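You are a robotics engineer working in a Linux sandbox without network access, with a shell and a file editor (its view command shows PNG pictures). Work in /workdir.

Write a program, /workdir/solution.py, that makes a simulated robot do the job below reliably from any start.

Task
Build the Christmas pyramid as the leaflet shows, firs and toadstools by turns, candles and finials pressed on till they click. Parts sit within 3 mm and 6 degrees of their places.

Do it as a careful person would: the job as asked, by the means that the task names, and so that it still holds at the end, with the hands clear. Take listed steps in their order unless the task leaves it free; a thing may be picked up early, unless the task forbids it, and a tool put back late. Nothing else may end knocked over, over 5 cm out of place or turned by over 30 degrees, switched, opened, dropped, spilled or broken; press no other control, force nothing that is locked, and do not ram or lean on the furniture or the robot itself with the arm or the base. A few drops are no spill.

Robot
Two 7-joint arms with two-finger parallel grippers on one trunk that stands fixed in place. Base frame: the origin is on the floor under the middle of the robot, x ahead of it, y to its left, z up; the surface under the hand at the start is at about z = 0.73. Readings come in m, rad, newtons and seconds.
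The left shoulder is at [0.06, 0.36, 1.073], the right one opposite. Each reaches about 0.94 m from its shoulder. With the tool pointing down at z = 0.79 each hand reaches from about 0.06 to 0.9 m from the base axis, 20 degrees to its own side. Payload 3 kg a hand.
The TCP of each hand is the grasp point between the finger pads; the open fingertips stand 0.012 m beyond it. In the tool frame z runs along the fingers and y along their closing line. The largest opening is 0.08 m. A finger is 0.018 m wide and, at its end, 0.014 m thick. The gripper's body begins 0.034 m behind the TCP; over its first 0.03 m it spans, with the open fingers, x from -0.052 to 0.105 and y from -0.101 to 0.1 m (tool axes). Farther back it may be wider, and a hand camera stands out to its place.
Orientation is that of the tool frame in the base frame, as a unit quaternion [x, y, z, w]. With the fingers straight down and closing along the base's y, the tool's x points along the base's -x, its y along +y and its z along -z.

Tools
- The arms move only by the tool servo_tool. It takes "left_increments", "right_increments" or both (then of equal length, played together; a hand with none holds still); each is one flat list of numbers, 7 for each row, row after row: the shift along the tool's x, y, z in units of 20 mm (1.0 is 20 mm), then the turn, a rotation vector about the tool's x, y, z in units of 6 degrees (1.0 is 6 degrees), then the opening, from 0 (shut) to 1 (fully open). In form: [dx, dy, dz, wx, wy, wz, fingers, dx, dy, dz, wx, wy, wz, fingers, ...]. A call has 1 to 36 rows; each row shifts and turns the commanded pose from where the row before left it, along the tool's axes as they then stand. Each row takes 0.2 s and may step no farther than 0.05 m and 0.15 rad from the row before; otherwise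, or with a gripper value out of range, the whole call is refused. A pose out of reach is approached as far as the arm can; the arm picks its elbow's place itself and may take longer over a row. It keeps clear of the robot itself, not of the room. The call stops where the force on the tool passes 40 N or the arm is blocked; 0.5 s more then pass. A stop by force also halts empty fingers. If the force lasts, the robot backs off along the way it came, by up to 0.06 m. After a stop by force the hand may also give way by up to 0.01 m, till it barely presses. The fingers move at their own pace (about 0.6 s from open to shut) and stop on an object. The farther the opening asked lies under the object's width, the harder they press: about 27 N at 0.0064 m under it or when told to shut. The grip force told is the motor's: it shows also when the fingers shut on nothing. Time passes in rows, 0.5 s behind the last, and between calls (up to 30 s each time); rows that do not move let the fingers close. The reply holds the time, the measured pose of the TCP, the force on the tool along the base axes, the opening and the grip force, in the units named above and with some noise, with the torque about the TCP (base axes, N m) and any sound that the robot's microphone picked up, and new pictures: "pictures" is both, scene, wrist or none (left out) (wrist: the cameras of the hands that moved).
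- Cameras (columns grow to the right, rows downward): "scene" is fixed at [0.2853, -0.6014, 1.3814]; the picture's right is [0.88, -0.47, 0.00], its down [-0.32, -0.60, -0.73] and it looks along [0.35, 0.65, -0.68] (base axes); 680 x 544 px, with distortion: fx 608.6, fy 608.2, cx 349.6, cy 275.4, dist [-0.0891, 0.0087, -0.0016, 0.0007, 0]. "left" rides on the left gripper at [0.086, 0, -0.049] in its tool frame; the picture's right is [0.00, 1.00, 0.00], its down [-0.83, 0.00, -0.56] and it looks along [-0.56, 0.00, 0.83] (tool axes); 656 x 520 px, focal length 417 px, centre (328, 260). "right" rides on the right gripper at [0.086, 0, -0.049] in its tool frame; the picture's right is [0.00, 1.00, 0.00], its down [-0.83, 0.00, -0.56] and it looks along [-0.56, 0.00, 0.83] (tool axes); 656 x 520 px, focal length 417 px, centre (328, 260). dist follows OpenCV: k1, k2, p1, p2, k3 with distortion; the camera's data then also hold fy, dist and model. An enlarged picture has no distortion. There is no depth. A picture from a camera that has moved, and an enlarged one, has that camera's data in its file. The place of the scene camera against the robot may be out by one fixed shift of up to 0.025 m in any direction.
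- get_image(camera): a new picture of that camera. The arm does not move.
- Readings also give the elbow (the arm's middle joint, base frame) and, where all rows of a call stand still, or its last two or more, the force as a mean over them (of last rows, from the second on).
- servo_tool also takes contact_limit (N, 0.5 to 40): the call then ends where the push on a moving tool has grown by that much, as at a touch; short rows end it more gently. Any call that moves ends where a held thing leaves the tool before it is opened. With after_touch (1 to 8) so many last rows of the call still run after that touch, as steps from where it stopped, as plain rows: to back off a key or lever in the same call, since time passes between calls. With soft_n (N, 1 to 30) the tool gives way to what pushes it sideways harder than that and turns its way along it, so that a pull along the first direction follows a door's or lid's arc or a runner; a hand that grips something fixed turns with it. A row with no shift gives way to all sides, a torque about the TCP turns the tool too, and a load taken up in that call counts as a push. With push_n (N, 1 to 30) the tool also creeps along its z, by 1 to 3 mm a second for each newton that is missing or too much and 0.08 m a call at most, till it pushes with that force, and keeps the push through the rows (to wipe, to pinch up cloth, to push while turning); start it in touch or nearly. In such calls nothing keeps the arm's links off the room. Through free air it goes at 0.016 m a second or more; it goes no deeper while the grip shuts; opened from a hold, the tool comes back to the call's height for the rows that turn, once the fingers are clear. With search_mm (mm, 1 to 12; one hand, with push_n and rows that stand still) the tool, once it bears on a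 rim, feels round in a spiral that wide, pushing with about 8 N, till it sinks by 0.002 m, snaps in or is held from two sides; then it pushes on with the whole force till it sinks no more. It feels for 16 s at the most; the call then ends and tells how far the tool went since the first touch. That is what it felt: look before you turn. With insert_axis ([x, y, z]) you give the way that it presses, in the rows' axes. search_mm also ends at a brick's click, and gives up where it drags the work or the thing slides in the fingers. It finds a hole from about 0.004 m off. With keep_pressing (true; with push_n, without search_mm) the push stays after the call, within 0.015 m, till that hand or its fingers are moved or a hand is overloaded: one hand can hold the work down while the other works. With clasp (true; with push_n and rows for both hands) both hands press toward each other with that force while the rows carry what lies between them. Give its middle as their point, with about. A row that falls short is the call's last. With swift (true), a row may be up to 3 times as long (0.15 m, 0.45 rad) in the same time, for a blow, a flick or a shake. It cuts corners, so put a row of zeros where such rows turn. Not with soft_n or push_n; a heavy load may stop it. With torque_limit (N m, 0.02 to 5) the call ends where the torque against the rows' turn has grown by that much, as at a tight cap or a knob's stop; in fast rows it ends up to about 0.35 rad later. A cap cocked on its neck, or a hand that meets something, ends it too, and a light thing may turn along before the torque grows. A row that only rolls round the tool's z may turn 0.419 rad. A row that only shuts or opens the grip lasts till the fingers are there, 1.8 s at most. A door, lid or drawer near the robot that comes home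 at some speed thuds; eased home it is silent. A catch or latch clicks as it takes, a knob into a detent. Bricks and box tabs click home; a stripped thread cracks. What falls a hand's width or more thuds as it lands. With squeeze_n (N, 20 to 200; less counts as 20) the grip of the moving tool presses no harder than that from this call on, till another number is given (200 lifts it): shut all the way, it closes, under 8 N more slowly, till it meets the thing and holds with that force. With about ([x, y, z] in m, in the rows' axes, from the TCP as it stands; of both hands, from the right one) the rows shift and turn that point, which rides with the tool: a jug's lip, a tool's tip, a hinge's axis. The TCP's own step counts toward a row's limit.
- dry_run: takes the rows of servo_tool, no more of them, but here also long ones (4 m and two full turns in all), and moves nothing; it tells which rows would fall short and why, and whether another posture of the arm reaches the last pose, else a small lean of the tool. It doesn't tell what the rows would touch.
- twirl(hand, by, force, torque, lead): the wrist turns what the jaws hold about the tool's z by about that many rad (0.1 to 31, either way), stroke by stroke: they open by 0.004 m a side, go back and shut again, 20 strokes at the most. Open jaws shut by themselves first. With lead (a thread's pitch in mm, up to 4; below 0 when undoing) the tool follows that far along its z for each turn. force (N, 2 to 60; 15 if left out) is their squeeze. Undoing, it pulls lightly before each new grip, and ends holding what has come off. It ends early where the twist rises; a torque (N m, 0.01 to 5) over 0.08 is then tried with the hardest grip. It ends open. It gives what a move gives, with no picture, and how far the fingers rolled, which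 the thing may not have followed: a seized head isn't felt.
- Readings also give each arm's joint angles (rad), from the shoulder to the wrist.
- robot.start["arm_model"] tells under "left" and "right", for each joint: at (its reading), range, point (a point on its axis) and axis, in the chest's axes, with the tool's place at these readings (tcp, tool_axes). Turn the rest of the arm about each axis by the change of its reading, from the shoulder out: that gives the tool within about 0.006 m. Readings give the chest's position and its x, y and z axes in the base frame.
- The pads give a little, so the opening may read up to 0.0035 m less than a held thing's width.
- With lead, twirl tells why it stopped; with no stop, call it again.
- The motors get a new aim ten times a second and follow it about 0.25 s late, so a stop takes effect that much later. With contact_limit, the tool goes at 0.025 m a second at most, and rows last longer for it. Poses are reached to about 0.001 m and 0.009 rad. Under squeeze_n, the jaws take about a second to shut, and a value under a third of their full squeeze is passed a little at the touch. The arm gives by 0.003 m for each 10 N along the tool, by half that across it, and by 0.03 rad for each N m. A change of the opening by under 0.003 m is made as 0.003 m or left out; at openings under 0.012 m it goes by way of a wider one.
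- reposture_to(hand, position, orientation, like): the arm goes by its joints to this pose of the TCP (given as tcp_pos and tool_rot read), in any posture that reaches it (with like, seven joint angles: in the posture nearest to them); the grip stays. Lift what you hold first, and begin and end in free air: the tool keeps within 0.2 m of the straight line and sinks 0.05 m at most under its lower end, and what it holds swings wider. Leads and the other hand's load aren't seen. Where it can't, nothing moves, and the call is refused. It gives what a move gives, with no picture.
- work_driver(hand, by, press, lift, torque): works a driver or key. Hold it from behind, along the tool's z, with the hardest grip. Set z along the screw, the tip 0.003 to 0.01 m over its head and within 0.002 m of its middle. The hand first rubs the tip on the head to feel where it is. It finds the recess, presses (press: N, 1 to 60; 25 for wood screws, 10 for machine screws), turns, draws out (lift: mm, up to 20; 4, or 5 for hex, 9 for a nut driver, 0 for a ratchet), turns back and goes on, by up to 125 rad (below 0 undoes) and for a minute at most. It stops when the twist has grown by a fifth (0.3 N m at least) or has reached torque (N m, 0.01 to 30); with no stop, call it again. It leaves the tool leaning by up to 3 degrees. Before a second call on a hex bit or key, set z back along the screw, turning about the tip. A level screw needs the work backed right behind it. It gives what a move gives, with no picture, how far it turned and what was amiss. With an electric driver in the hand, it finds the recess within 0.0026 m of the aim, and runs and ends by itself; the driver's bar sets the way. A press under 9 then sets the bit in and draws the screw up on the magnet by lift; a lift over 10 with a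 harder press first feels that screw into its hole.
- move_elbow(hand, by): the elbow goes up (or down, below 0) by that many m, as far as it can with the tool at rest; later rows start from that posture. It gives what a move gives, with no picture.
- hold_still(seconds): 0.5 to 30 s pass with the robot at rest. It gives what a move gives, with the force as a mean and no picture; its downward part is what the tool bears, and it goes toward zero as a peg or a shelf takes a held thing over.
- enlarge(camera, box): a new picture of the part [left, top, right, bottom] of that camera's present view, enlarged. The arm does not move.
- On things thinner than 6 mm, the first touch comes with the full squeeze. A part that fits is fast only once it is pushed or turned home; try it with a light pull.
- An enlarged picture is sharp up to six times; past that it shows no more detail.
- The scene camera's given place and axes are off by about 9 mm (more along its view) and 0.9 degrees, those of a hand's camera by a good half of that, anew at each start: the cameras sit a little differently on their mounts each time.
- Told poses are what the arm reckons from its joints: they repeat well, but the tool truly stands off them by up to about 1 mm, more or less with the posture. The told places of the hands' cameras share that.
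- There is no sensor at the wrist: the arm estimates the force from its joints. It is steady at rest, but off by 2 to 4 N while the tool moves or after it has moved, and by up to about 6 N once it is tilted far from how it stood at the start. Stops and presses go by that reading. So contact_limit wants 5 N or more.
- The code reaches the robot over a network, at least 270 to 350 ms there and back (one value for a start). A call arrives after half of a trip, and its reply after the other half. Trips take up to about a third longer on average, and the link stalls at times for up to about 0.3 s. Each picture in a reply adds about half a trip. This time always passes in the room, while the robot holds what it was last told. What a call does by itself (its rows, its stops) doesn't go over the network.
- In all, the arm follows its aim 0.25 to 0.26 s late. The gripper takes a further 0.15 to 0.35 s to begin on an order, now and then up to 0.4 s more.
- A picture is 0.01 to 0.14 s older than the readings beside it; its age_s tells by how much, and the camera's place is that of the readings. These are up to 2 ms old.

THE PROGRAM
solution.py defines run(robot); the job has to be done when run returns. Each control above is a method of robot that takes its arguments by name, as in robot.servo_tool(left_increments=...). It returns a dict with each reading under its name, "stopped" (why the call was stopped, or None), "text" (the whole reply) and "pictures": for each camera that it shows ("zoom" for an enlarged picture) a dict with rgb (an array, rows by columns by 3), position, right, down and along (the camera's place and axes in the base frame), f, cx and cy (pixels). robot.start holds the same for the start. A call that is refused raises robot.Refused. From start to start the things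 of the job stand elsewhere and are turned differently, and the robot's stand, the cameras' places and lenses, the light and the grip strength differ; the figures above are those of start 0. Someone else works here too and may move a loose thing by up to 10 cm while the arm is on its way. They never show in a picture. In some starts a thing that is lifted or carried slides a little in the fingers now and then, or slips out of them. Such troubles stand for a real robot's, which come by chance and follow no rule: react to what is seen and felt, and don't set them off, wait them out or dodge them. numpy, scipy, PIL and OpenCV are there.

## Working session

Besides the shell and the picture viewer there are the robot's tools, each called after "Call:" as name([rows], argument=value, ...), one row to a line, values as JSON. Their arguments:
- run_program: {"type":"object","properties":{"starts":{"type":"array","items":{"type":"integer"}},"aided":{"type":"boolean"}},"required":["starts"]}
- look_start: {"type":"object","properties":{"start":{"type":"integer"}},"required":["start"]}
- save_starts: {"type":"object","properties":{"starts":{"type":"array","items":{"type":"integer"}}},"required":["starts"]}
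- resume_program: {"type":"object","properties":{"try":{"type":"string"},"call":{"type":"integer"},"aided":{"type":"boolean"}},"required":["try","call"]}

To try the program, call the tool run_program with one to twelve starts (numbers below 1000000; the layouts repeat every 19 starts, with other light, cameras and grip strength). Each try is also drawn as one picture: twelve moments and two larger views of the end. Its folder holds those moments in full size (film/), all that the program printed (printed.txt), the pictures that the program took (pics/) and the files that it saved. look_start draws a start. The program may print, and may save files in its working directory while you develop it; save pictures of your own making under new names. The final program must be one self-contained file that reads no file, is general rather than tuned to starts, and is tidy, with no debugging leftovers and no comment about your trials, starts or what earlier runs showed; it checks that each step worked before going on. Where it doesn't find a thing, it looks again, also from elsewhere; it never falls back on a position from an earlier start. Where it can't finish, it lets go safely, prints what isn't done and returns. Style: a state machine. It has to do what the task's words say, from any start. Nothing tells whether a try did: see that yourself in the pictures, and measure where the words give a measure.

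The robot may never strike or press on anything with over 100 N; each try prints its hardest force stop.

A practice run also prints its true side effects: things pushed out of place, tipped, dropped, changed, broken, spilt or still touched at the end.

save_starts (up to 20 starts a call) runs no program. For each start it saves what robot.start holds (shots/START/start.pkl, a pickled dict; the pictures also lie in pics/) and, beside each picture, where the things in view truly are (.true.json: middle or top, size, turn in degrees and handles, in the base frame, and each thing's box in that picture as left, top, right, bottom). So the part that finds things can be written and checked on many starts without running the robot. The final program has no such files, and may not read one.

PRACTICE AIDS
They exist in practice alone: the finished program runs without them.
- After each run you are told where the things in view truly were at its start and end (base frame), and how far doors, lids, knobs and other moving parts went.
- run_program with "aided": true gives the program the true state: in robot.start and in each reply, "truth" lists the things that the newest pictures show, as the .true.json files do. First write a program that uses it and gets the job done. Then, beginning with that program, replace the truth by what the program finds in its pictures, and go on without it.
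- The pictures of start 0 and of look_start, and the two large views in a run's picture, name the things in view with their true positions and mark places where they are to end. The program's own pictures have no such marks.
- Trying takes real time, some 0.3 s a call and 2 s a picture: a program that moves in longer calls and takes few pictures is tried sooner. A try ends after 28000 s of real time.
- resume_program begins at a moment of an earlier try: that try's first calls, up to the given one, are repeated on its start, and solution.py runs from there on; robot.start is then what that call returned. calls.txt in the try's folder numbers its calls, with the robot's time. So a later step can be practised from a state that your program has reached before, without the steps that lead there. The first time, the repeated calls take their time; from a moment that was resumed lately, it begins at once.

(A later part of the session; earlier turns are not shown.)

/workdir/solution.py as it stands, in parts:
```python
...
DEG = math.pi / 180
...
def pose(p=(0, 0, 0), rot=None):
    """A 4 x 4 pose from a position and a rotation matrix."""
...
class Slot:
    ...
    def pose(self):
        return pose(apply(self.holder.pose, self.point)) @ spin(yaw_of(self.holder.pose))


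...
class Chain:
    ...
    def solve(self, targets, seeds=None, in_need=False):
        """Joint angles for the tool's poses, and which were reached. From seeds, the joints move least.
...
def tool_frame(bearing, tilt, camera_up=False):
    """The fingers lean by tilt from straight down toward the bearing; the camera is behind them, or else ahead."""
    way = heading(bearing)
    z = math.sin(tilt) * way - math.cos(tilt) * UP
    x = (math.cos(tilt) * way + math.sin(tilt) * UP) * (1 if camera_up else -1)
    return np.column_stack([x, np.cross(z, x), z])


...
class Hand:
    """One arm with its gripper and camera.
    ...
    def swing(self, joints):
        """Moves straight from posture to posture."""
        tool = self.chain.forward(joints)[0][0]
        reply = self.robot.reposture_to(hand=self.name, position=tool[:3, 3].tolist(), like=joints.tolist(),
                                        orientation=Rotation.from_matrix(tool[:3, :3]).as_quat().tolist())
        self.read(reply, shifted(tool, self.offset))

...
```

Call:
run_program(starts=[440,441,442,443,444,445])

```text
start 440: the program ran to its end; ended at 701 s after 292 calls; force stops 0; side effects: none; picture: runs/049_start440/film.png
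truly, at the start (base frame, m): pyramid foot middle [0.751, 0.093, 0.752], turned -97.0 degrees; pyramid turntable middle [0.76, 0.345, 0.829], turned -88.0 degrees; little fir middle [0.73, 0.529, 0.739], turned 5.0 degrees; toadstool middle [0.661, 0.336, 0.761], turned -88.0 degrees; little fir middle [0.659, 0.386, 0.768], turned -88.0 degrees; toadstool middle [0.78, 0.259, 0.761], turned 57.0 degrees; cross beam middle [0.58, 0.259, 0.746], turned -65.0 degrees; turned pillar middle [0.662, -0.062, 0.814], turned -91.0 degrees; turned pillar middle [0.597, -0.061, 0.814], turned -91.0 degrees; vane wheel middle [0.753, -0.173, 0.774], turned -91.0 degrees; red finial middle [0.601, -0.168, 0.749], turned -126.0 degrees; red finial middle [0.583, -0.32, 0.739], turned 174.0 degrees; pyramid candle middle [0.642, -0.116, 0.775], turned -91.0 degrees; pyramid candle middle [0.641, -0.16, 0.775], turned -91.0 degrees; pyramid candle middle [0.641, -0.204, 0.775], turned -91.0 degrees; pyramid candle middle [0.64, -0.248, 0.775], turned -91.0 degrees
truly, at the end (base frame, m): pyramid foot middle [0.652, 0.082, 0.752], turned 170.0 degrees; pyramid turntable middle [0.652, 0.082, 0.843], turned -106.0 degrees; little fir middle [0.621, 0.065, 0.81], turned -102.0 degrees; toadstool middle [0.668, 0.052, 0.804], turned -148.0 degrees; little fir middle [0.682, 0.099, 0.81], turned -119.0 degrees; toadstool middle [0.634, 0.113, 0.803], turned 116.0 degrees; cross beam middle [0.652, 0.082, 0.884], turned -10.0 degrees; turned pillar middle [0.723, 0.069, 0.829], turned -46.0 degrees; turned pillar middle [0.581, 0.094, 0.829], turned -73.0 degrees; vane wheel middle [0.651, 0.082, 0.94], turned -61.0 degrees; red finial middle [0.581, 0.094, 0.902], turned 171.0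 degrees; red finial middle [0.723, 0.069, 0.902], turned -82.0 degrees; pyramid candle middle [0.714, 0.125, 0.791], turned -136.0 degrees; pyramid candle middle [0.608, 0.144, 0.791], turned -76.0 degrees; pyramid candle middle [0.695, 0.019, 0.791], turned -20.0 degrees; pyramid candle middle [0.589, 0.038, 0.791], turned -63.0 degrees
The foot is in place.
The turntable is in place.
The fir is in place.
The toadstool is in place.
The fir is in place.
The toadstool is in place.
The pillar is in place.
The pillar is in place.
The candle is in place.
The candle is in place.
The candle is in place.
The candle is in place.
The beam is in place.
The finial is in place.
The finial is in place.
The vane wheel is in place.
The pyramid is built.

start 441: the program ran to its end; ended at 802 s after 326 calls; force stops 0; side effects: none; picture: runs/049_start441/film.png
truly, at the start (base frame, m): pyramid foot middle [0.8, 0.151, 0.752], turned 13.0 degrees; pyramid turntable middle [0.867, 0.369, 0.829], turned -166.0 degrees; little fir middle [0.83, 0.56, 0.758], turned -6.0 degrees; toadstool middle [0.739, 0.395, 0.761], turned 71.0 degrees; little fir middle [0.749, 0.448, 0.768], turned 144.0 degrees; toadstool middle [0.76, 0.327, 0.761], turned -90.0 degrees; cross beam middle [0.695, 0.401, 0.754], turned -90.0 degrees; turned pillar middle [0.76, -0.015, 0.814], turned -90.0 degrees; turned pillar middle [0.695, -0.015, 0.814], turned -90.0 degrees; vane wheel middle [0.853, -0.125, 0.774], turned -90.0 degrees; red finial middle [0.703, -0.111, 0.749], turned 33.0 degrees; red finial middle [0.694, -0.198, 0.749], turned 99.0 degrees; pyramid candle middle [0.741, -0.07, 0.775], turned -90.0 degrees; pyramid candle middle [0.741, -0.114, 0.775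], turned -90.0 degrees; pyramid candle middle [0.741, -0.158, 0.775], turned -90.0 degrees; pyramid candle middle [0.741, -0.202, 0.775], turned -90.0 degrees
truly, at the end (base frame, m): pyramid foot middle [0.741, 0.141, 0.752], turned -10.0 degrees; pyramid turntable middle [0.741, 0.141, 0.843], turned -105.0 degrees; little fir middle [0.711, 0.124, 0.81], turned 25.0 degrees; toadstool middle [0.724, 0.171, 0.803], turned 56.0 degrees; little fir middle [0.771, 0.158, 0.81], turned 158.0 degrees; toadstool middle [0.758, 0.11, 0.803], turned 31.0 degrees; cross beam middle [0.741, 0.141, 0.884], turned 170.0 degrees; turned pillar middle [0.67, 0.153, 0.828], turned -75.0 degrees; turned pillar middle [0.812, 0.129, 0.828], turned -74.0 degrees; vane wheel middle [0.741, 0.141, 0.94], turned -75.0 degrees; red finial middle [0.67, 0.153, 0.902], turned 157.0 degrees; red finial middle [0.812, 0.129, 0.902], turned 1.0 degrees; pyramid candle middle [0.697, 0.203, 0.791], turned -105.0 degrees; pyramid candle middle [0.803, 0.186, 0.791], turned -135.0 degrees; pyramid candle middle [0.785, 0.079, 0.791], turned -51.0 degrees; pyramid candle middle [0.679, 0.097, 0.791], turned -61.0 degrees
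The foot is in place.
The turntable is in place.
The fir is in place.
The toadstool is in place.
The fir is in place.
The toadstool is in place.
The pillar is in place.
The pillar is in place.
The candle is in place.
The candle is in place.
The candle is in place.
The candle is in place.
The beam is in place.
The finial is in place.
The finial is in place.
The vane wheel is in place.
The pyramid is built.

start 442: the program ran to its end; ended at 703 s after 298 calls; force stops 0; side effects: none; picture: runs/049_start442/film.png
truly, at the start (base frame, m): pyramid foot middle [0.755, 0.106, 0.752], turned 12.0 degrees; pyramid turntable middle [0.858, 0.345, 0.829], turned -89.0 degrees; little fir middle [0.72, 0.526, 0.758], turned 111.0 degrees; toadstool middle [0.75, 0.365, 0.761], turned 70.0 degrees; little fir middle [0.834, 0.478, 0.768], turned 2.0 degrees; toadstool middle [0.759, 0.288, 0.761], turned -89.0 degrees; cross beam middle [0.692, 0.362, 0.754], turned -89.0 degrees; turned pillar middle [0.71, -0.065, 0.814], turned -90.0 degrees; turned pillar middle [0.645, -0.065, 0.814], turned -90.0 degrees; vane wheel middle [0.803, -0.175, 0.774], turned -90.0 degrees; red finial middle [0.572, -0.072, 0.739], turned -75.0 degrees; red finial middle [0.648, -0.301, 0.739], turned -109.0 degrees; pyramid candle middle [0.691, -0.12, 0.775], turned -90.0 degrees; pyramid candle middle [0.691, -0.164, 0.775], turned -90.0 degrees; pyramid candle middle [0.691, -0.208, 0.775], turned -90.0 degrees; pyramid candle middle [0.691, -0.252, 0.775], turned -90.0 degrees
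truly, at the end (base frame, m): pyramid foot middle [0.69, 0.081, 0.752], turned -10.0 degrees; pyramid turntable middle [0.69, 0.081, 0.843], turned -45.0 degrees; little fir middle [0.655, 0.081, 0.81], turned 170.0 degrees; toadstool middle [0.69, 0.046, 0.803], turned -111.0 degrees; little fir middle [0.725, 0.08, 0.81], turned 151.0 degrees; toadstool middle [0.69, 0.115, 0.803], turned -58.0 degrees; cross beam middle [0.691, 0.081, 0.884], turned -10.0 degrees; turned pillar middle [0.761, 0.068, 0.828], turned -75.0 degrees; turned pillar middle [0.62, 0.094, 0.828], turned -74.0 degrees; vane wheel middle [0.689, 0.08, 0.94], turned -60.0 degrees; red finial middle [0.761, 0.068, 0.902], turned -36.0 degrees; red finial middle [0.62, 0.094, 0.902], turned -23.0 degrees; pyramid candle middle [0.646, 0.144, 0.791], turned -119.0 degrees; pyramid candle middle [0.753, 0.125, 0.791], turned -164.0 degrees; pyramid candle middle [0.628, 0.037, 0.791], turned -91.0 degrees; pyramid candle middle [0.734, 0.018, 0.791], turned -17.0 degrees
The foot is in place.
The turntable is in place.
The fir is in place.
The toadstool is in place.
The fir is in place.
The toadstool is in place.
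The pillar is in place.
The pillar is in place.
The candle is in place.
The candle is in place.
The candle is in place.
The candle is in place.
The beam is in place.
The finial is in place.
The finial is in place.
The vane wheel is in place.
The pyramid is built.

start 443: the program ran to its end; ended at 736 s after 307 calls; force stops 0; side effects: none; picture: runs/049_start443/film.png
truly, at the start (base frame, m): pyramid foot middle [0.759, 0.187, 0.752], turned -87.0 degrees; pyramid turntable middle [0.824, 0.395, 0.829], turned 84.0 degrees; little fir middle [0.706, 0.609, 0.758], turned 11.0 degrees; toadstool middle [0.737, 0.436, 0.761], turned -91.0 degrees; little fir middle [0.737, 0.486, 0.768], turned -91.0 degrees; toadstool middle [0.736, 0.386, 0.761], turned -91.0 degrees; cross beam middle [0.672, 0.462, 0.754], turned -91.0 degrees; turned pillar middle [0.71, 0.035, 0.814], turned -90.0 degrees; turned pillar middle [0.645, 0.035, 0.814], turned -90.0 degrees; vane wheel middle [0.803, -0.075, 0.774], turned -90.0 degrees; red finial middle [0.628, -0.007, 0.749], turned -39.0 degrees; red finial middle [0.641, -0.19, 0.739], turned 96.0 degrees; pyramid candle middle [0.691, -0.02, 0.775], turned -90.0 degrees; pyramid candle middle [0.691, -0.064, 0.775], turned -90.0 degrees; pyramid candle middle [0.691, -0.108, 0.775], turned -90.0 degrees; pyramid candle middle [0.691, -0.152, 0.775], turned -90.0 degrees
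truly, at the end (base frame, m): pyramid foot middle [0.69, 0.181, 0.752], turned -10.0 degrees; pyramid turntable middle [0.69, 0.181, 0.843], turned 55.0 degrees; little fir middle [0.684, 0.216, 0.81], turned -20.0 degrees; toadstool middle [0.724, 0.187, 0.804], turned 119.0 degrees; little fir middle [0.696, 0.147, 0.81], turned 119.0 degrees; toadstool middle [0.656, 0.176, 0.803], turned -121.0 degrees; cross beam middle [0.69, 0.181, 0.884], turned -10.0 degrees; turned pillar middle [0.762, 0.169, 0.828], turned -74.0 degrees; turned pillar middle [0.62, 0.193, 0.828], turned -105.0 degrees; vane wheel middle [0.69, 0.181, 0.94], turned -90.0 degrees; red finial middle [0.62, 0.193, 0.902], turned 172.0 degrees; red finial middle [0.762, 0.169, 0.902], turned 69.0 degrees; pyramid candle middle [0.646, 0.243, 0.791], turned -28.0 degrees; pyramid candle middle [0.753, 0.225, 0.791], turned -118.0 degrees; pyramid candle middle [0.734, 0.119, 0.791], turned -45.0 degrees; pyramid candle middle [0.628, 0.137, 0.791], turned -60.0 degrees
The foot is in place.
The turntable is in place.
The fir is in place.
The toadstool is in place.
The fir is in place.
The toadstool is in place.
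The pillar is in place.
The pillar is in place.
The candle is in place.
The candle is in place.
The candle is in place.
The candle is in place.
The beam is in place.
The finial is in place.
The finial is in place.
The vane wheel is in place.
The pyramid is built.

start 444: the program ran to its end; ended at 763 s after 327 calls; force stops 0; side effects: none; picture: runs/049_start444/film.png
truly, at the start (base frame, m): pyramid foot middle [0.753, 0.056, 0.752], turned -86.0 degrees; pyramid turntable middle [0.808, 0.313, 0.829], turned 78.0 degrees; little fir middle [0.708, 0.435, 0.758], turned 130.0 degrees; toadstool middle [0.69, 0.23, 0.761], turned -61.0 degrees; little fir middle [0.67, 0.335, 0.768], turned -90.0 degrees; toadstool middle [0.832, 0.173, 0.743], turned -132.0 degrees; cross beam middle [0.572, 0.197, 0.746], turned 82.0 degrees; turned pillar middle [0.665, -0.116, 0.814], turned -87.0 degrees; turned pillar middle [0.6, -0.119, 0.814], turned -87.0 degrees; vane wheel middle [0.763, -0.222, 0.774], turned -87.0 degrees; red finial middle [0.534, -0.236, 0.739], turned -40.0 degrees; red finial middle [0.61, -0.356, 0.739], turned -119.0 degrees; pyramid candle middle [0.649, -0.172, 0.775], turned -87.0 degrees; pyramid candle middle [0.651, -0.216, 0.775], turned -87.0 degrees; pyramid candle middle [0.653, -0.26, 0.775], turned -87.0 degrees; pyramid candle middle [0.655, -0.304, 0.775], turned -87.0 degrees
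truly, at the end (base frame, m): pyramid foot middle [0.675, 0.031, 0.752], turned -8.0 degrees; pyramid turntable middle [0.674, 0.031, 0.843], turned 88.0 degrees; little fir middle [0.698, 0.006, 0.81], turned -143.0 degrees; toadstool middle [0.648, 0.007, 0.803], turned 84.0 degrees; little fir middle [0.65, 0.056, 0.81], turned -5.0 degrees; toadstool middle [0.7, 0.055, 0.804], turned -131.0 degrees; cross beam middle [0.674, 0.031, 0.884], turned 172.0 degrees; turned pillar middle [0.746, 0.021, 0.828], turned -73.0 degrees; turned pillar middle [0.603, 0.041, 0.829], turned -58.0 degrees; vane wheel middle [0.674, 0.031, 0.94], turned -72.0 degrees; red finial middle [0.603, 0.041, 0.902], turned 19.0 degrees; pyramid candle middle [0.735, 0.077, 0.791], turned -132.0 degrees; pyramid candle middle [0.628, 0.092, 0.791], turned -102.0 degrees; pyramid candle middle [0.721, -0.03, 0.791], turned -26.0 degrees; pyramid candle middle [0.614, -0.015, 0.791], turned -72.0 degrees
The foot is in place.
The turntable is in place.
The fir is in place.
The toadstool is in place.
The fir is in place.
The toadstool is in place.
The pillar is in place.
The pillar is in place.
The candle is in place.
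The candle is in place.
The candle is in place.
The candle is in place.
approach: there is no room for the fingers beside the beam
The beam is in place.
The finial is in place.
The finial is in place.
The vane wheel is in place.
The pyramid is built.

start 445: the program ran to its end; ended at 769 s after 328 calls; force stops 0; side effects: none; picture: runs/049_start445/film.png
truly, at the start (base frame, m): pyramid foot middle [0.797, 0.14, 0.752], turned -96.0 degrees; pyramid turntable middle [0.843, 0.341, 0.829], turned -56.0 degrees; little fir middle [0.655, 0.551, 0.758], turned -164.0 degrees; toadstool middle [0.72, 0.385, 0.761], turned -90.0 degrees; little fir middle [0.72, 0.435, 0.768], turned -90.0 degrees; toadstool middle [0.684, 0.27, 0.743], turned -175.0 degrees; cross beam middle [0.655, 0.41, 0.754], turned -90.0 degrees; turned pillar middle [0.71, -0.015, 0.814], turned -90.0 degrees; turned pillar middle [0.645, -0.015, 0.814], turned -90.0 degrees; vane wheel middle [0.803, -0.125, 0.774], turned -90.0 degrees; red finial middle [0.627, -0.102, 0.749], turned 175.0 degrees; red finial middle [0.642, -0.18, 0.751], turned -90.0 degrees; pyramid candle middle [0.691, -0.07, 0.775], turned -90.0 degrees; pyramid candle middle [0.691, -0.114, 0.775], turned -90.0 degrees; pyramid candle middle [0.691, -0.158, 0.775], turned -90.0 degrees; pyramid candle middle [0.691, -0.202, 0.775], turned -90.0 degrees
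truly, at the end (base frame, m): pyramid foot middle [0.687, 0.13, 0.752], turned -10.0 degrees; pyramid turntable middle [0.687, 0.13, 0.843], turned -13.0 degrees; little fir middle [0.705, 0.101, 0.81], turned 136.0 degrees; toadstool middle [0.657, 0.112, 0.804], turned 74.0 degrees; little fir middle [0.668, 0.16, 0.81], turned -61.0 degrees; toadstool middle [0.716, 0.148, 0.803], turned 161.0 degrees; cross beam middle [0.687, 0.13, 0.884], turned -10.0 degrees; turned pillar middle [0.758, 0.118, 0.829], turned -89.0 degrees; turned pillar middle [0.616, 0.142, 0.829], turned -104.0 degrees; vane wheel middle [0.687, 0.13, 0.94], turned -90.0 degrees; red finial middle [0.616, 0.142, 0.902], turned 21.0 degrees; pyramid candle middle [0.643, 0.192, 0.791], turned -75.0 degrees; pyramid candle middle [0.75, 0.174, 0.791], turned -133.0 degrees; pyramid candle middle [0.731, 0.068, 0.791], turned -30.0 degrees; pyramid candle middle [0.625, 0.086, 0.791], turned -61.0 degrees
The foot is in place.
approach: the turntable is not where it was
The turntable is in place.
The fir is in place.
The toadstool is in place.
The fir is in place.
The toadstool is in place.
The pillar is in place.
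The pillar is in place.
The candle is in place.
The candle is in place.
The candle is in place.
The candle is in place.
The beam is in place.
The finial is in place.
The finial is in place.
The vane wheel is in place.
The pyramid is built.
```

```bash
cd /workdir && cat dev/probe.py; cat dev/endpics.py; tail -n 3 runs/049_start444/calls.txt runs/049_start445/calls.txt; python3 dev/endpics.py 2 049_start444 049_start445
```

```text
def run(robot):
    hand = Hand(robot, "right")
    for p, b, t in (((0.62, -0.14, 1.08), 45, 10), ((0.69, -0.10, 1.0), 75, 35)):
        hand.swing(hand.chain.solve(pose(p, tool_frame(b * DEG, t * DEG)))[0][0])
    r = robot.get_image(camera="right")
    print([(x["name"], x["centre"], x["tilt"]) for x in r["truth"] if "finial" in x["name"] or "pillar" in x["name"]])
import sys,glob,cv2,numpy as np
rows=[]
for r in sys.argv[2:]:
    fs=sorted(glob.glob('/workdir/runs/%s/pics/*.png'%r))[-int(sys.argv[1]):]
    ims=[cv2.imread(f) for f in fs]
    cv2.putText(ims[0],r,(5,25),0,0.8,(0,255,255),2)
    rows.append(np.hstack(ims))
cv2.imwrite('/workdir/view/a.png',np.vstack(rows))
==> runs/049_start444/calls.txt <==
325 759.3 s reposture_to
326 761.1 s reposture_to
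327 763.2 s reposture_to

==> runs/049_start445/calls.txt <==
326 764.0 s reposture_to
327 766.0 s reposture_to
328 768.9 s reposture_to
```

View /workdir/view/a.png

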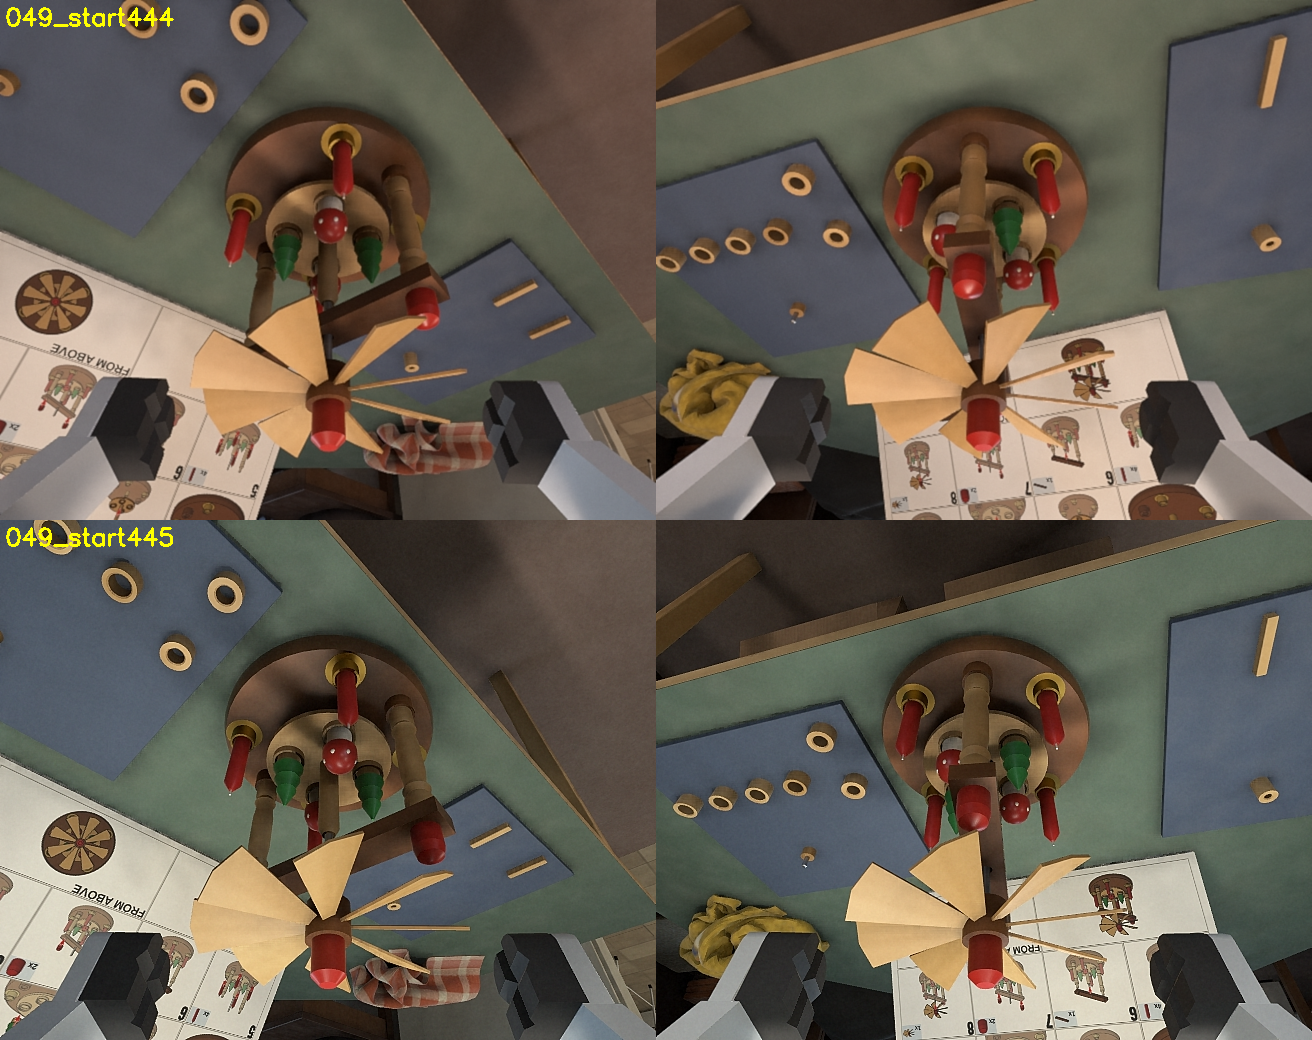

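```bash
cd /workdir && cat dev/final_v6.py dev/probe.py > solution.py && tail -n 9 solution.py
```

```text
    Job(robot).run()


def run(robot):
    hand = Hand(robot, "right")
    for p, b, t in (((0.62, -0.14, 1.08), 45, 10), ((0.69, -0.10, 1.0), 75, 35)):
        hand.swing(hand.chain.solve(pose(p, tool_frame(b * DEG, t * DEG)))[0][0])
    r = robot.get_image(camera="right")
    print([(x["name"], x["centre"], x["tilt"]) for x in r["truth"] if "finial" in x["name"] or "pillar" in x["name"]])
```

Call:
resume_program(try="049_start444", call=327, aided=true)

```text
start 444: the program ran to its end; ended at 769 s after 3 calls; force stops 0; side effects: none; picture: runs/050_start444/film.png
truly, at the start (base frame, m): pyramid foot middle [0.753, 0.056, 0.752], turned -86.0 degrees; pyramid turntable middle [0.808, 0.313, 0.829], turned 78.0 degrees; little fir middle [0.708, 0.435, 0.758], turned 130.0 degrees; toadstool middle [0.69, 0.23, 0.761], turned -61.0 degrees; little fir middle [0.67, 0.335, 0.768], turned -90.0 degrees; toadstool middle [0.832, 0.173, 0.743], turned -132.0 degrees; cross beam middle [0.572, 0.197, 0.746], turned 82.0 degrees; turned pillar middle [0.665, -0.116, 0.814], turned -87.0 degrees; turned pillar middle [0.6, -0.119, 0.814], turned -87.0 degrees; vane wheel middle [0.763, -0.222, 0.774], turned -87.0 degrees; red finial middle [0.534, -0.236, 0.739], turned -40.0 degrees; red finial middle [0.61, -0.356, 0.739], turned -119.0 degrees; pyramid candle middle [0.649, -0.172, 0.775], turned -87.0 degrees; pyramid candle middle [0.651, -0.216, 0.775], turned -87.0 degrees; pyramid candle middle [0.653, -0.26, 0.775], turned -87.0 degrees; pyramid candle middle [0.655, -0.304, 0.775], turned -87.0 degrees
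truly, at the end (base frame, m): pyramid foot middle [0.675, 0.031, 0.752], turned -8.0 degrees; pyramid turntable middle [0.674, 0.031, 0.843], turned 88.0 degrees; little fir middle [0.698, 0.006, 0.81], turned -143.0 degrees; toadstool middle [0.648, 0.007, 0.803], turned 84.0 degrees; little fir middle [0.65, 0.056, 0.81], turned -5.0 degrees; toadstool middle [0.7, 0.055, 0.804], turned -131.0 degrees; cross beam middle [0.674, 0.031, 0.884], turned 172.0 degrees; turned pillar middle [0.746, 0.021, 0.828], turned -73.0 degrees; turned pillar middle [0.603, 0.041, 0.829], turned -58.0 degrees; vane wheel middle [0.674, 0.031, 0.94], turned -72.0 degrees; red finial middle [0.603, 0.041, 0.902], turned 19.0 degrees; red finial middle [0.746, 0.021, 0.902], turned -12.0 degrees; pyramid candle middle [0.735, 0.077, 0.791], turned -132.0 degrees; pyramid candle middle [0.628, 0.092, 0.791], turned -102.0 degrees; pyramid candle middle [0.721, -0.03, 0.791], turned -26.0 degrees; pyramid candle middle [0.614, -0.015, 0.791], turned -72.0 degrees
[('turned pillar', [0.746, 0.021, 0.828], 0), ('turned pillar', [0.603, 0.041, 0.829], 0), ('red finial', [0.603, 0.041, 0.902], 0), ('red finial', [0.746, 0.021, 0.902], 0)]
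```

Call:
resume_program(try="049_start445", call=328, aided=true)

```text
start 445: the program ran to its end; ended at 775 s after 3 calls; force stops 0; side effects: none; picture: runs/051_start445/film.png
truly, at the start (base frame, m): pyramid foot middle [0.797, 0.14, 0.752], turned -96.0 degrees; pyramid turntable middle [0.843, 0.341, 0.829], turned -56.0 degrees; little fir middle [0.655, 0.551, 0.758], turned -164.0 degrees; toadstool middle [0.72, 0.385, 0.761], turned -90.0 degrees; little fir middle [0.72, 0.435, 0.768], turned -90.0 degrees; toadstool middle [0.684, 0.27, 0.743], turned -175.0 degrees; cross beam middle [0.655, 0.41, 0.754], turned -90.0 degrees; turned pillar middle [0.71, -0.015, 0.814], turned -90.0 degrees; turned pillar middle [0.645, -0.015, 0.814], turned -90.0 degrees; vane wheel middle [0.803, -0.125, 0.774], turned -90.0 degrees; red finial middle [0.627, -0.102, 0.749], turned 175.0 degrees; red finial middle [0.642, -0.18, 0.751], turned -90.0 degrees; pyramid candle middle [0.691, -0.07, 0.775], turned -90.0 degrees; pyramid candle middle [0.691, -0.114, 0.775], turned -90.0 degrees; pyramid candle middle [0.691, -0.158, 0.775], turned -90.0 degrees; pyramid candle middle [0.691, -0.202, 0.775], turned -90.0 degrees
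truly, at the end (base frame, m): pyramid foot middle [0.687, 0.13, 0.752], turned -10.0 degrees; pyramid turntable middle [0.687, 0.13, 0.843], turned -13.0 degrees; little fir middle [0.705, 0.101, 0.81], turned 136.0 degrees; toadstool middle [0.657, 0.112, 0.804], turned 74.0 degrees; little fir middle [0.668, 0.16, 0.81], turned -61.0 degrees; toadstool middle [0.716, 0.148, 0.803], turned 161.0 degrees; cross beam middle [0.687, 0.13, 0.884], turned -10.0 degrees; turned pillar middle [0.758, 0.118, 0.829], turned -89.0 degrees; turned pillar middle [0.616, 0.142, 0.829], turned -104.0 degrees; vane wheel middle [0.687, 0.13, 0.94], turned -90.0 degrees; red finial middle [0.758, 0.118, 0.902], turned -92.0 degrees; red finial middle [0.616, 0.142, 0.902], turned 21.0 degrees; pyramid candle middle [0.643, 0.192, 0.791], turned -75.0 degrees; pyramid candle middle [0.75, 0.174, 0.791], turned -133.0 degrees; pyramid candle middle [0.731, 0.068, 0.791], turned -30.0 degrees; pyramid candle middle [0.625, 0.086, 0.791], turned -61.0 degrees
[('turned pillar', [0.758, 0.118, 0.829], 0), ('turned pillar', [0.616, 0.142, 0.829], 0), ('red finial', [0.758, 0.118, 0.902], 0), ('red finial', [0.616, 0.142, 0.902], 0)]
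```

```bash
cd /workdir && cp dev/final_v6.py solution.py && cmp solution.py dev/final_v6.py
```

```text
(no output)
```

```bash
cd /workdir && cmp solution.py dev/final_v6.py && echo "final build in place"
```

```text
final build in place
```

Call:
run_program(starts=[446,447,448,449,450,451])

```text
start 446: the program ran to its end; ended at 736 s after 315 calls; force stops 0; side effects: none; picture: runs/052_start446/film.png
truly, at the start (base frame, m): pyramid foot middle [0.717, 0.103, 0.752], turned -88.0 degrees; pyramid turntable middle [0.767, 0.374, 0.829], turned -90.0 degrees; little fir middle [0.648, 0.501, 0.758], turned -122.0 degrees; toadstool middle [0.67, 0.335, 0.761], turned -90.0 degrees; little fir middle [0.67, 0.385, 0.768], turned -90.0 degrees; toadstool middle [0.619, 0.197, 0.743], turned 11.0 degrees; cross beam middle [0.605, 0.36, 0.754], turned -90.0 degrees; turned pillar middle [0.659, -0.057, 0.814], turned -87.0 degrees; turned pillar middle [0.594, -0.06, 0.814], turned -87.0 degrees; vane wheel middle [0.759, -0.161, 0.774], turned -87.0 degrees; red finial middle [0.599, -0.16, 0.749], turned 119.0 degrees; red finial middle [0.58, -0.335, 0.739], turned -120.0 degrees; pyramid candle middle [0.643, -0.113, 0.775], turned -87.0 degrees; pyramid candle middle [0.646, -0.157, 0.775], turned -87.0 degrees; pyramid candle middle [0.649, -0.2, 0.775], turned -87.0 degrees; pyramid candle middle [0.651, -0.244, 0.775], turned -87.0 degrees
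truly, at the end (base frame, m): pyramid foot middle [0.729, 0.09, 0.752], turned -9.0 degrees; pyramid turntable middle [0.729, 0.09, 0.843], turned -32.0 degrees; little fir middle [0.762, 0.097, 0.81], turned -151.0 degrees; toadstool middle [0.736, 0.056, 0.803], turned 119.0 degrees; little fir middle [0.694, 0.082, 0.81], turned 29.0 degrees; toadstool middle [0.721, 0.124, 0.804], turned 41.0 degrees; cross beam middle [0.729, 0.09, 0.884], turned -9.0 degrees; turned pillar middle [0.658, 0.101, 0.829], turned -86.0 degrees; turned pillar middle [0.8, 0.079, 0.829], turned -85.0 degrees; vane wheel middle [0.729, 0.09, 0.94], turned -57.0 degrees; red finial middle [0.8, 0.079, 0.902], turned 82.0 degrees; red finial middle [0.658, 0.101, 0.902], turned 176.0 degrees; pyramid candle middle [0.684, 0.152, 0.791], turned -115.0 degrees; pyramid candle middle [0.79, 0.135, 0.791], turned -86.0 degrees; pyramid candle middle [0.774, 0.028, 0.791], turned -101.0 degrees; pyramid candle middle [0.667, 0.045, 0.791], turned -69.0 degrees
The foot is in place.
The turntable is in place.
The fir is in place.
The toadstool is in place.
The fir is in place.
The toadstool is in place.
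The pillar is in place.
The pillar is in place.
The candle is in place.
The candle is in place.
The candle is in place.
The candle is in place.
The beam is in place.
The finial is in place.
The finial is in place.
The vane wheel is in place.
The pyramid is built.

start 447: the program ran to its end; ended at 801 s after 331 calls; force stops 0; side effects: none; picture: runs/052_start447/film.png
truly, at the start (base frame, m): pyramid foot middle [0.767, 0.141, 0.752], turned -91.0 degrees; pyramid turntable middle [0.868, 0.396, 0.829], turned 50.0 degrees; little fir middle [0.671, 0.486, 0.768], turned -126.0 degrees; toadstool middle [0.71, 0.377, 0.761], turned 125.0 degrees; little fir middle [0.72, 0.435, 0.768], turned -90.0 degrees; toadstool middle [0.832, 0.273, 0.743], turned 177.0 degrees; cross beam middle [0.653, 0.363, 0.754], turned -96.0 degrees; turned pillar middle [0.71, -0.007, 0.814], turned -90.0 degrees; turned pillar middle [0.645, -0.006, 0.814], turned -90.0 degrees; vane wheel middle [0.802, -0.117, 0.774], turned -90.0 degrees; red finial middle [0.63, -0.057, 0.749], turned -149.0 degrees; red finial middle [0.622, -0.201, 0.749], turned -75.0 degrees; pyramid candle middle [0.691, -0.061, 0.775], turned -90.0 degrees; pyramid candle middle [0.69, -0.105, 0.775], turned -90.0 degrees; pyramid candle middle [0.69, -0.149, 0.775], turned -90.0 degrees; pyramid candle middle [0.69, -0.193, 0.775], turned -90.0 degrees
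truly, at the end (base frame, m): pyramid foot middle [0.689, 0.136, 0.752], turned -6.0 degrees; pyramid turntable middle [0.689, 0.135, 0.843], turned 180.0 degrees; little fir middle [0.664, 0.111, 0.81], turned 6.0 degrees; toadstool middle [0.714, 0.11, 0.803], turned 106.0 degrees; little fir middle [0.714, 0.16, 0.81], turned 165.0 degrees; toadstool middle [0.664, 0.16, 0.804], turned 167.0 degrees; cross beam middle [0.689, 0.136, 0.884], turned 174.0 degrees; turned pillar middle [0.761, 0.128, 0.828], turned -45.0 degrees; turned pillar middle [0.618, 0.143, 0.828], turned -76.0 degrees; vane wheel middle [0.689, 0.135, 0.94], turned -61.0 degrees; red finial middle [0.618, 0.143, 0.902], turned 169.0 degrees; pyramid candle middle [0.749, 0.183, 0.791], turned -135.0 degrees; pyramid candle middle [0.641, 0.195, 0.791], turned -89.0 degrees; pyramid candle middle [0.737, 0.076, 0.791], turned -30.0 degrees; pyramid candle middle [0.63, 0.088, 0.791], turned -61.0 degrees
The foot is in place.
The turntable is in place.
The fir is in place.
The toadstool is in place.
The fir is in place.
The toadstool is in place.
The pillar is in place.
The pillar is in place.
The candle is in place.
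The candle is in place.
The candle is in place.
The candle is in place.
The beam is in place.
The finial is in place.
The finial is in place.
The vane wheel is in place.
The pyramid is built.

start 448: the program ran to its end; ended at 724 s after 308 calls; force stops 0; side effects: none; picture: runs/052_start448/film.png
truly, at the start (base frame, m): pyramid foot middle [0.787, 0.154, 0.752], turned -93.0 degrees; pyramid turntable middle [0.843, 0.362, 0.829], turned -28.0 degrees; little fir middle [0.762, 0.527, 0.768], turned -46.0 degrees; toadstool middle [0.713, 0.389, 0.761], turned -90.0 degrees; little fir middle [0.696, 0.487, 0.768], turned -72.0 degrees; toadstool middle [0.64, 0.276, 0.743], turned -8.0 degrees; cross beam middle [0.648, 0.414, 0.754], turned -90.0 degrees; turned pillar middle [0.744, -0.01, 0.814], turned -90.0 degrees; turned pillar middle [0.679, -0.01, 0.814], turned -90.0 degrees; vane wheel middle [0.837, -0.121, 0.774], turned -90.0 degrees; red finial middle [0.679, -0.1, 0.749], turned 126.0 degrees; red finial middle [0.626, -0.241, 0.739], turned -173.0 degrees; pyramid candle middle [0.725, -0.065, 0.775], turned -90.0 degrees; pyramid candle middle [0.725, -0.109, 0.775], turned -90.0 degrees; pyramid candle middle [0.725, -0.153, 0.775], turned -90.0 degrees; pyramid candle middle [0.725, -0.197, 0.775], turned -90.0 degrees
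truly, at the end (base frame, m): pyramid foot middle [0.689, 0.13, 0.752], turned -11.0 degrees; pyramid turntable middle [0.689, 0.13, 0.843], turned -16.0 degrees; little fir middle [0.672, 0.161, 0.81], turned -34.0 degrees; toadstool middle [0.659, 0.113, 0.803], turned 72.0 degrees; little fir middle [0.706, 0.1, 0.81], turned -45.0 degrees; toadstool middle [0.719, 0.147, 0.804], turned 41.0 degrees; cross beam middle [0.689, 0.13, 0.884], turned 169.0 degrees; turned pillar middle [0.619, 0.144, 0.829], turned -90.0 degrees; turned pillar middle [0.76, 0.117, 0.829], turned -121.0 degrees; vane wheel middle [0.689, 0.13, 0.94], turned -45.0 degrees; red finial middle [0.618, 0.144, 0.902], turned 156.0 degrees; red finial middle [0.76, 0.117, 0.902], turned -79.0 degrees; pyramid candle middle [0.646, 0.193, 0.791], turned -106.0 degrees; pyramid candle middle [0.752, 0.173, 0.791], turned -150.0 degrees; pyramid candle middle [0.732, 0.067, 0.791], turned -31.0 degrees; pyramid candle middle [0.626, 0.087, 0.791], turned -76.0 degrees
The foot is in place.
The turntable is in place.
The fir is in place.
The toadstool is in place.
The fir is in place.
The toadstool is in place.
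The pillar is in place.
The pillar is in place.
The candle is in place.
The candle is in place.
The candle is in place.
The candle is in place.
The beam is in place.
The finial is in place.
The finial is in place.
The vane wheel is in place.
The pyramid is built.

start 449: the program ran to its end; ended at 759 s after 326 calls; force stops 0; side effects: none; picture: runs/052_start449/film.png
truly, at the start (base frame, m): pyramid foot middle [0.723, 0.121, 0.752], turned -87.0 degrees; pyramid turntable middle [0.82, 0.405, 0.829], turned 95.0 degrees; little fir middle [0.746, 0.499, 0.758], turned 177.0 degrees; toadstool middle [0.72, 0.293, 0.761], turned -176.0 degrees; little fir middle [0.67, 0.385, 0.768], turned -90.0 degrees; toadstool middle [0.789, 0.254, 0.761], turned 157.0 degrees; cross beam middle [0.608, 0.375, 0.754], turned 93.0 degrees; turned pillar middle [0.656, -0.058, 0.814], turned -92.0 degrees; turned pillar middle [0.591, -0.056, 0.814], turned -92.0 degrees; vane wheel middle [0.746, -0.171, 0.774], turned -92.0 degrees; red finial middle [0.597, -0.106, 0.749], turned -88.0 degrees; red finial middle [0.578, -0.322, 0.739], turned -40.0 degrees; pyramid candle middle [0.636, -0.113, 0.775], turned -92.0 degrees; pyramid candle middle [0.635, -0.157, 0.775], turned -92.0 degrees; pyramid candle middle [0.634, -0.201, 0.775], turned -92.0 degrees; pyramid candle middle [0.632, -0.245, 0.775], turned -92.0 degrees
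truly, at the end (base frame, m): pyramid foot middle [0.637, 0.092, 0.752], turned -9.0 degrees; pyramid turntable middle [0.637, 0.092, 0.843], turned 153.0 degrees; little fir middle [0.626, 0.125, 0.81], turned -173.0 degrees; toadstool middle [0.604, 0.081, 0.803], turned -92.0 degrees; little fir middle [0.648, 0.059, 0.81], turned -61.0 degrees; toadstool middle [0.67, 0.103, 0.804], turned 106.0 degrees; cross beam middle [0.637, 0.092, 0.884], turned 171.0 degrees; turned pillar middle [0.709, 0.081, 0.829], turned -92.0 degrees; turned pillar middle [0.566, 0.103, 0.829], turned -92.0 degrees; vane wheel middle [0.637, 0.091, 0.94], turned -62.0 degrees; red finial middle [0.566, 0.103, 0.902], turned -83.0 degrees; red finial middle [0.709, 0.081, 0.902], turned -65.0 degrees; pyramid candle middle [0.699, 0.137, 0.791], turned -89.0 degrees; pyramid candle middle [0.592, 0.154, 0.791], turned -45.0 degrees; pyramid candle middle [0.682, 0.03, 0.791], turned -19.0 degrees; pyramid candle middle [0.576, 0.047, 0.791], turned -62.0 degrees
The foot is in place.
The turntable is in place.
The fir is in place.
convey: the toadstool has left the fingers
approach: the toadstool lies 79 mm and 1 degrees off
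The toadstool is in place.
The fir is in place.
The toadstool is in place.
The pillar is in place.
The pillar is in place.
The candle is in place.
The candle is in place.
The candle is in place.
The candle is in place.
The beam is in place.
The finial is in place.
The finial is in place.
The vane wheel is in place.
The pyramid is built.

start 450: the program ran to its end; ended at 780 s after 336 calls; force stops 0; side effects: none; picture: runs/052_start450/film.png
truly, at the start (base frame, m): pyramid foot middle [0.737, 0.055, 0.752], turned -91.0 degrees; pyramid turntable middle [0.796, 0.239, 0.829], turned 76.0 degrees; little fir middle [0.658, 0.482, 0.739], turned 141.0 degrees; toadstool middle [0.653, 0.286, 0.761], turned -92.0 degrees; little fir middle [0.646, 0.358, 0.768], turned -148.0 degrees; toadstool middle [0.702, 0.252, 0.761], turned -69.0 degrees; cross beam middle [0.545, 0.201, 0.742], turned -65.0 degrees; turned pillar middle [0.687, -0.117, 0.814], turned -94.0 degrees; turned pillar middle [0.622, -0.112, 0.814], turned -94.0 degrees; vane wheel middle [0.771, -0.234, 0.774], turned -94.0 degrees; red finial middle [0.634, -0.166, 0.749], turned 12.0 degrees; red finial middle [0.608, -0.321, 0.749], turned -29.0 degrees; pyramid candle middle [0.664, -0.17, 0.775], turned -94.0 degrees; pyramid candle middle [0.66, -0.214, 0.775], turned -94.0 degrees; pyramid candle middle [0.657, -0.258, 0.775], turned -94.0 degrees; pyramid candle middle [0.654, -0.302, 0.775], turned -94.0 degrees
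truly, at the end (base frame, m): pyramid foot middle [0.68, 0.031, 0.752], turned -11.0 degrees; pyramid turntable middle [0.68, 0.03, 0.843], turned -45.0 degrees; little fir middle [0.645, 0.031, 0.81], turned -177.0 degrees; toadstool middle [0.68, 0.065, 0.804], turned -62.0 degrees; little fir middle [0.715, 0.031, 0.81], turned 135.0 degrees; toadstool middle [0.68, -0.004, 0.803], turned -159.0 degrees; cross beam middle [0.68, 0.031, 0.884], turned 169.0 degrees; turned pillar middle [0.609, 0.044, 0.828], turned -80.0 degrees; turned pillar middle [0.751, 0.017, 0.828], turned -20.0 degrees; vane wheel middle [0.68, 0.03, 0.94], turned -80.0 degrees; red finial middle [0.609, 0.044, 0.902], turned 155.0 degrees; red finial middle [0.751, 0.017, 0.902], turned -100.0 degrees; pyramid candle middle [0.743, 0.074, 0.791], turned -138.0 degrees; pyramid candle middle [0.637, 0.094, 0.791], turned -124.0 degrees; pyramid candle middle [0.722, -0.033, 0.791], turned -20.0 degrees; pyramid candle middle [0.616, -0.012, 0.791], turned -64.0 degrees
The foot is in place.
The turntable is in place.
The fir is in place.
The toadstool is in place.
The fir is in place.
The toadstool is in place.
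The pillar is in place.
The pillar is in place.
The candle is in place.
The candle is in place.
The candle is in place.
The candle is in place.
approach: the beam lies 9 mm and 6 degrees off
The beam is in place.
The finial is in place.
The finial is in place.
The vane wheel is in place.
The pyramid is built.

start 451: the program ran to its end; ended at 702 s after 306 calls; force stops 0; side effects: none; picture: runs/052_start451/film.png
truly, at the start (base frame, m): pyramid foot middle [0.74, 0.155, 0.752], turned -90.0 degrees; pyramid turntable middle [0.792, 0.342, 0.829], turned -45.0 degrees; little fir middle [0.743, 0.593, 0.739], turned -14.0 degrees; toadstool middle [0.67, 0.385, 0.761], turned -90.0 degrees; little fir middle [0.674, 0.495, 0.768], turned 136.0 degrees; toadstool middle [0.652, 0.299, 0.761], turned -149.0 degrees; cross beam middle [0.605, 0.41, 0.754], turned -90.0 degrees; turned pillar middle [0.667, -0.02, 0.814], turned -92.0 degrees; turned pillar middle [0.602, -0.018, 0.814], turned -92.0 degrees; vane wheel middle [0.757, -0.132, 0.774], turned -92.0 degrees; red finial middle [0.584, -0.102, 0.749], turned 138.0 degrees; red finial middle [0.594, -0.285, 0.739], turned -132.0 degrees; pyramid candle middle [0.647, -0.074, 0.775], turned -92.0 degrees; pyramid candle middle [0.645, -0.118, 0.775], turned -92.0 degrees; pyramid candle middle [0.644, -0.162, 0.775], turned -92.0 degrees; pyramid candle middle [0.643, -0.206, 0.775], turned -92.0 degrees
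truly, at the end (base frame, m): pyramid foot middle [0.639, 0.13, 0.752], turned -9.0 degrees; pyramid turntable middle [0.639, 0.13, 0.843], turned 118.0 degrees; little fir middle [0.649, 0.163, 0.81], turned -109.0 degrees; toadstool middle [0.672, 0.12, 0.803], turned -180.0 degrees; little fir middle [0.629, 0.096, 0.81], turned -75.0 degrees; cross beam middle [0.639, 0.13, 0.884], turned 171.0 degrees; turned pillar middle [0.711, 0.119, 0.829], turned -92.0 degrees; turned pillar middle [0.568, 0.141, 0.829], turned -62.0 degrees; vane wheel middle [0.64, 0.129, 0.941], turned -77.0 degrees; red finial middle [0.568, 0.141, 0.902], turned -136.0 degrees; red finial middle [0.711, 0.119, 0.902], turned -87.0 degrees; pyramid candle middle [0.701, 0.175, 0.791], turned -89.0 degrees; pyramid candle middle [0.594, 0.192, 0.791], turned -32.0 degrees; pyramid candle middle [0.577, 0.085, 0.791], turned -107.0 degrees; pyramid candle middle [0.684, 0.069, 0.791], turned -35.0 degrees
The foot is in place.
The turntable is in place.
The fir is in place.
The toadstool is in place.
The fir is in place.
The toadstool is in place.
The pillar is in place.
The pillar is in place.
The candle is in place.
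The candle is in place.
The candle is in place.
The candle is in place.
The beam is in place.
The finial is in place.
The finial is in place.
The vane wheel is in place.
The pyramid is built.
```

```bash
cd /workdir && tail -n 1 runs/052_start447/calls.txt runs/052_start451/calls.txt; python3 dev/endpics.py 2 052_start447 052_start451
cat > dev/probe2.py <<'E'


def run(robot):
    hand = Hand(robot, "right")
    seen = {}
    for p, b, t in (((0.62, -0.14, 1.08), 45, 10), ((0.69, -0.10, 1.0), 75, 35), ((0.55, -0.12, 1.06), 45, 20), ((0.46, -0.04, 1.0), 30, 35)):
        hand.swing(hand.chain.solve(pose(p, tool_frame(b * DEG, t * DEG)))[0][0])
        r = robot.get_image(camera="right")
        for x in r["truth"]:
            if any(k in x["name"] for k in ("finial", "toadstool", "vane", "turntable")):
                seen[x["name"], tuple(x["centre"])] = x["tilt"]
    print(seen)
E
cat dev/final_v6.py dev/probe2.py > solution.py
```

```text
==> runs/052_start447/calls.txt <==
331 801.2 s reposture_to

==> runs/052_start451/calls.txt <==
306 702.1 s reposture_to
```

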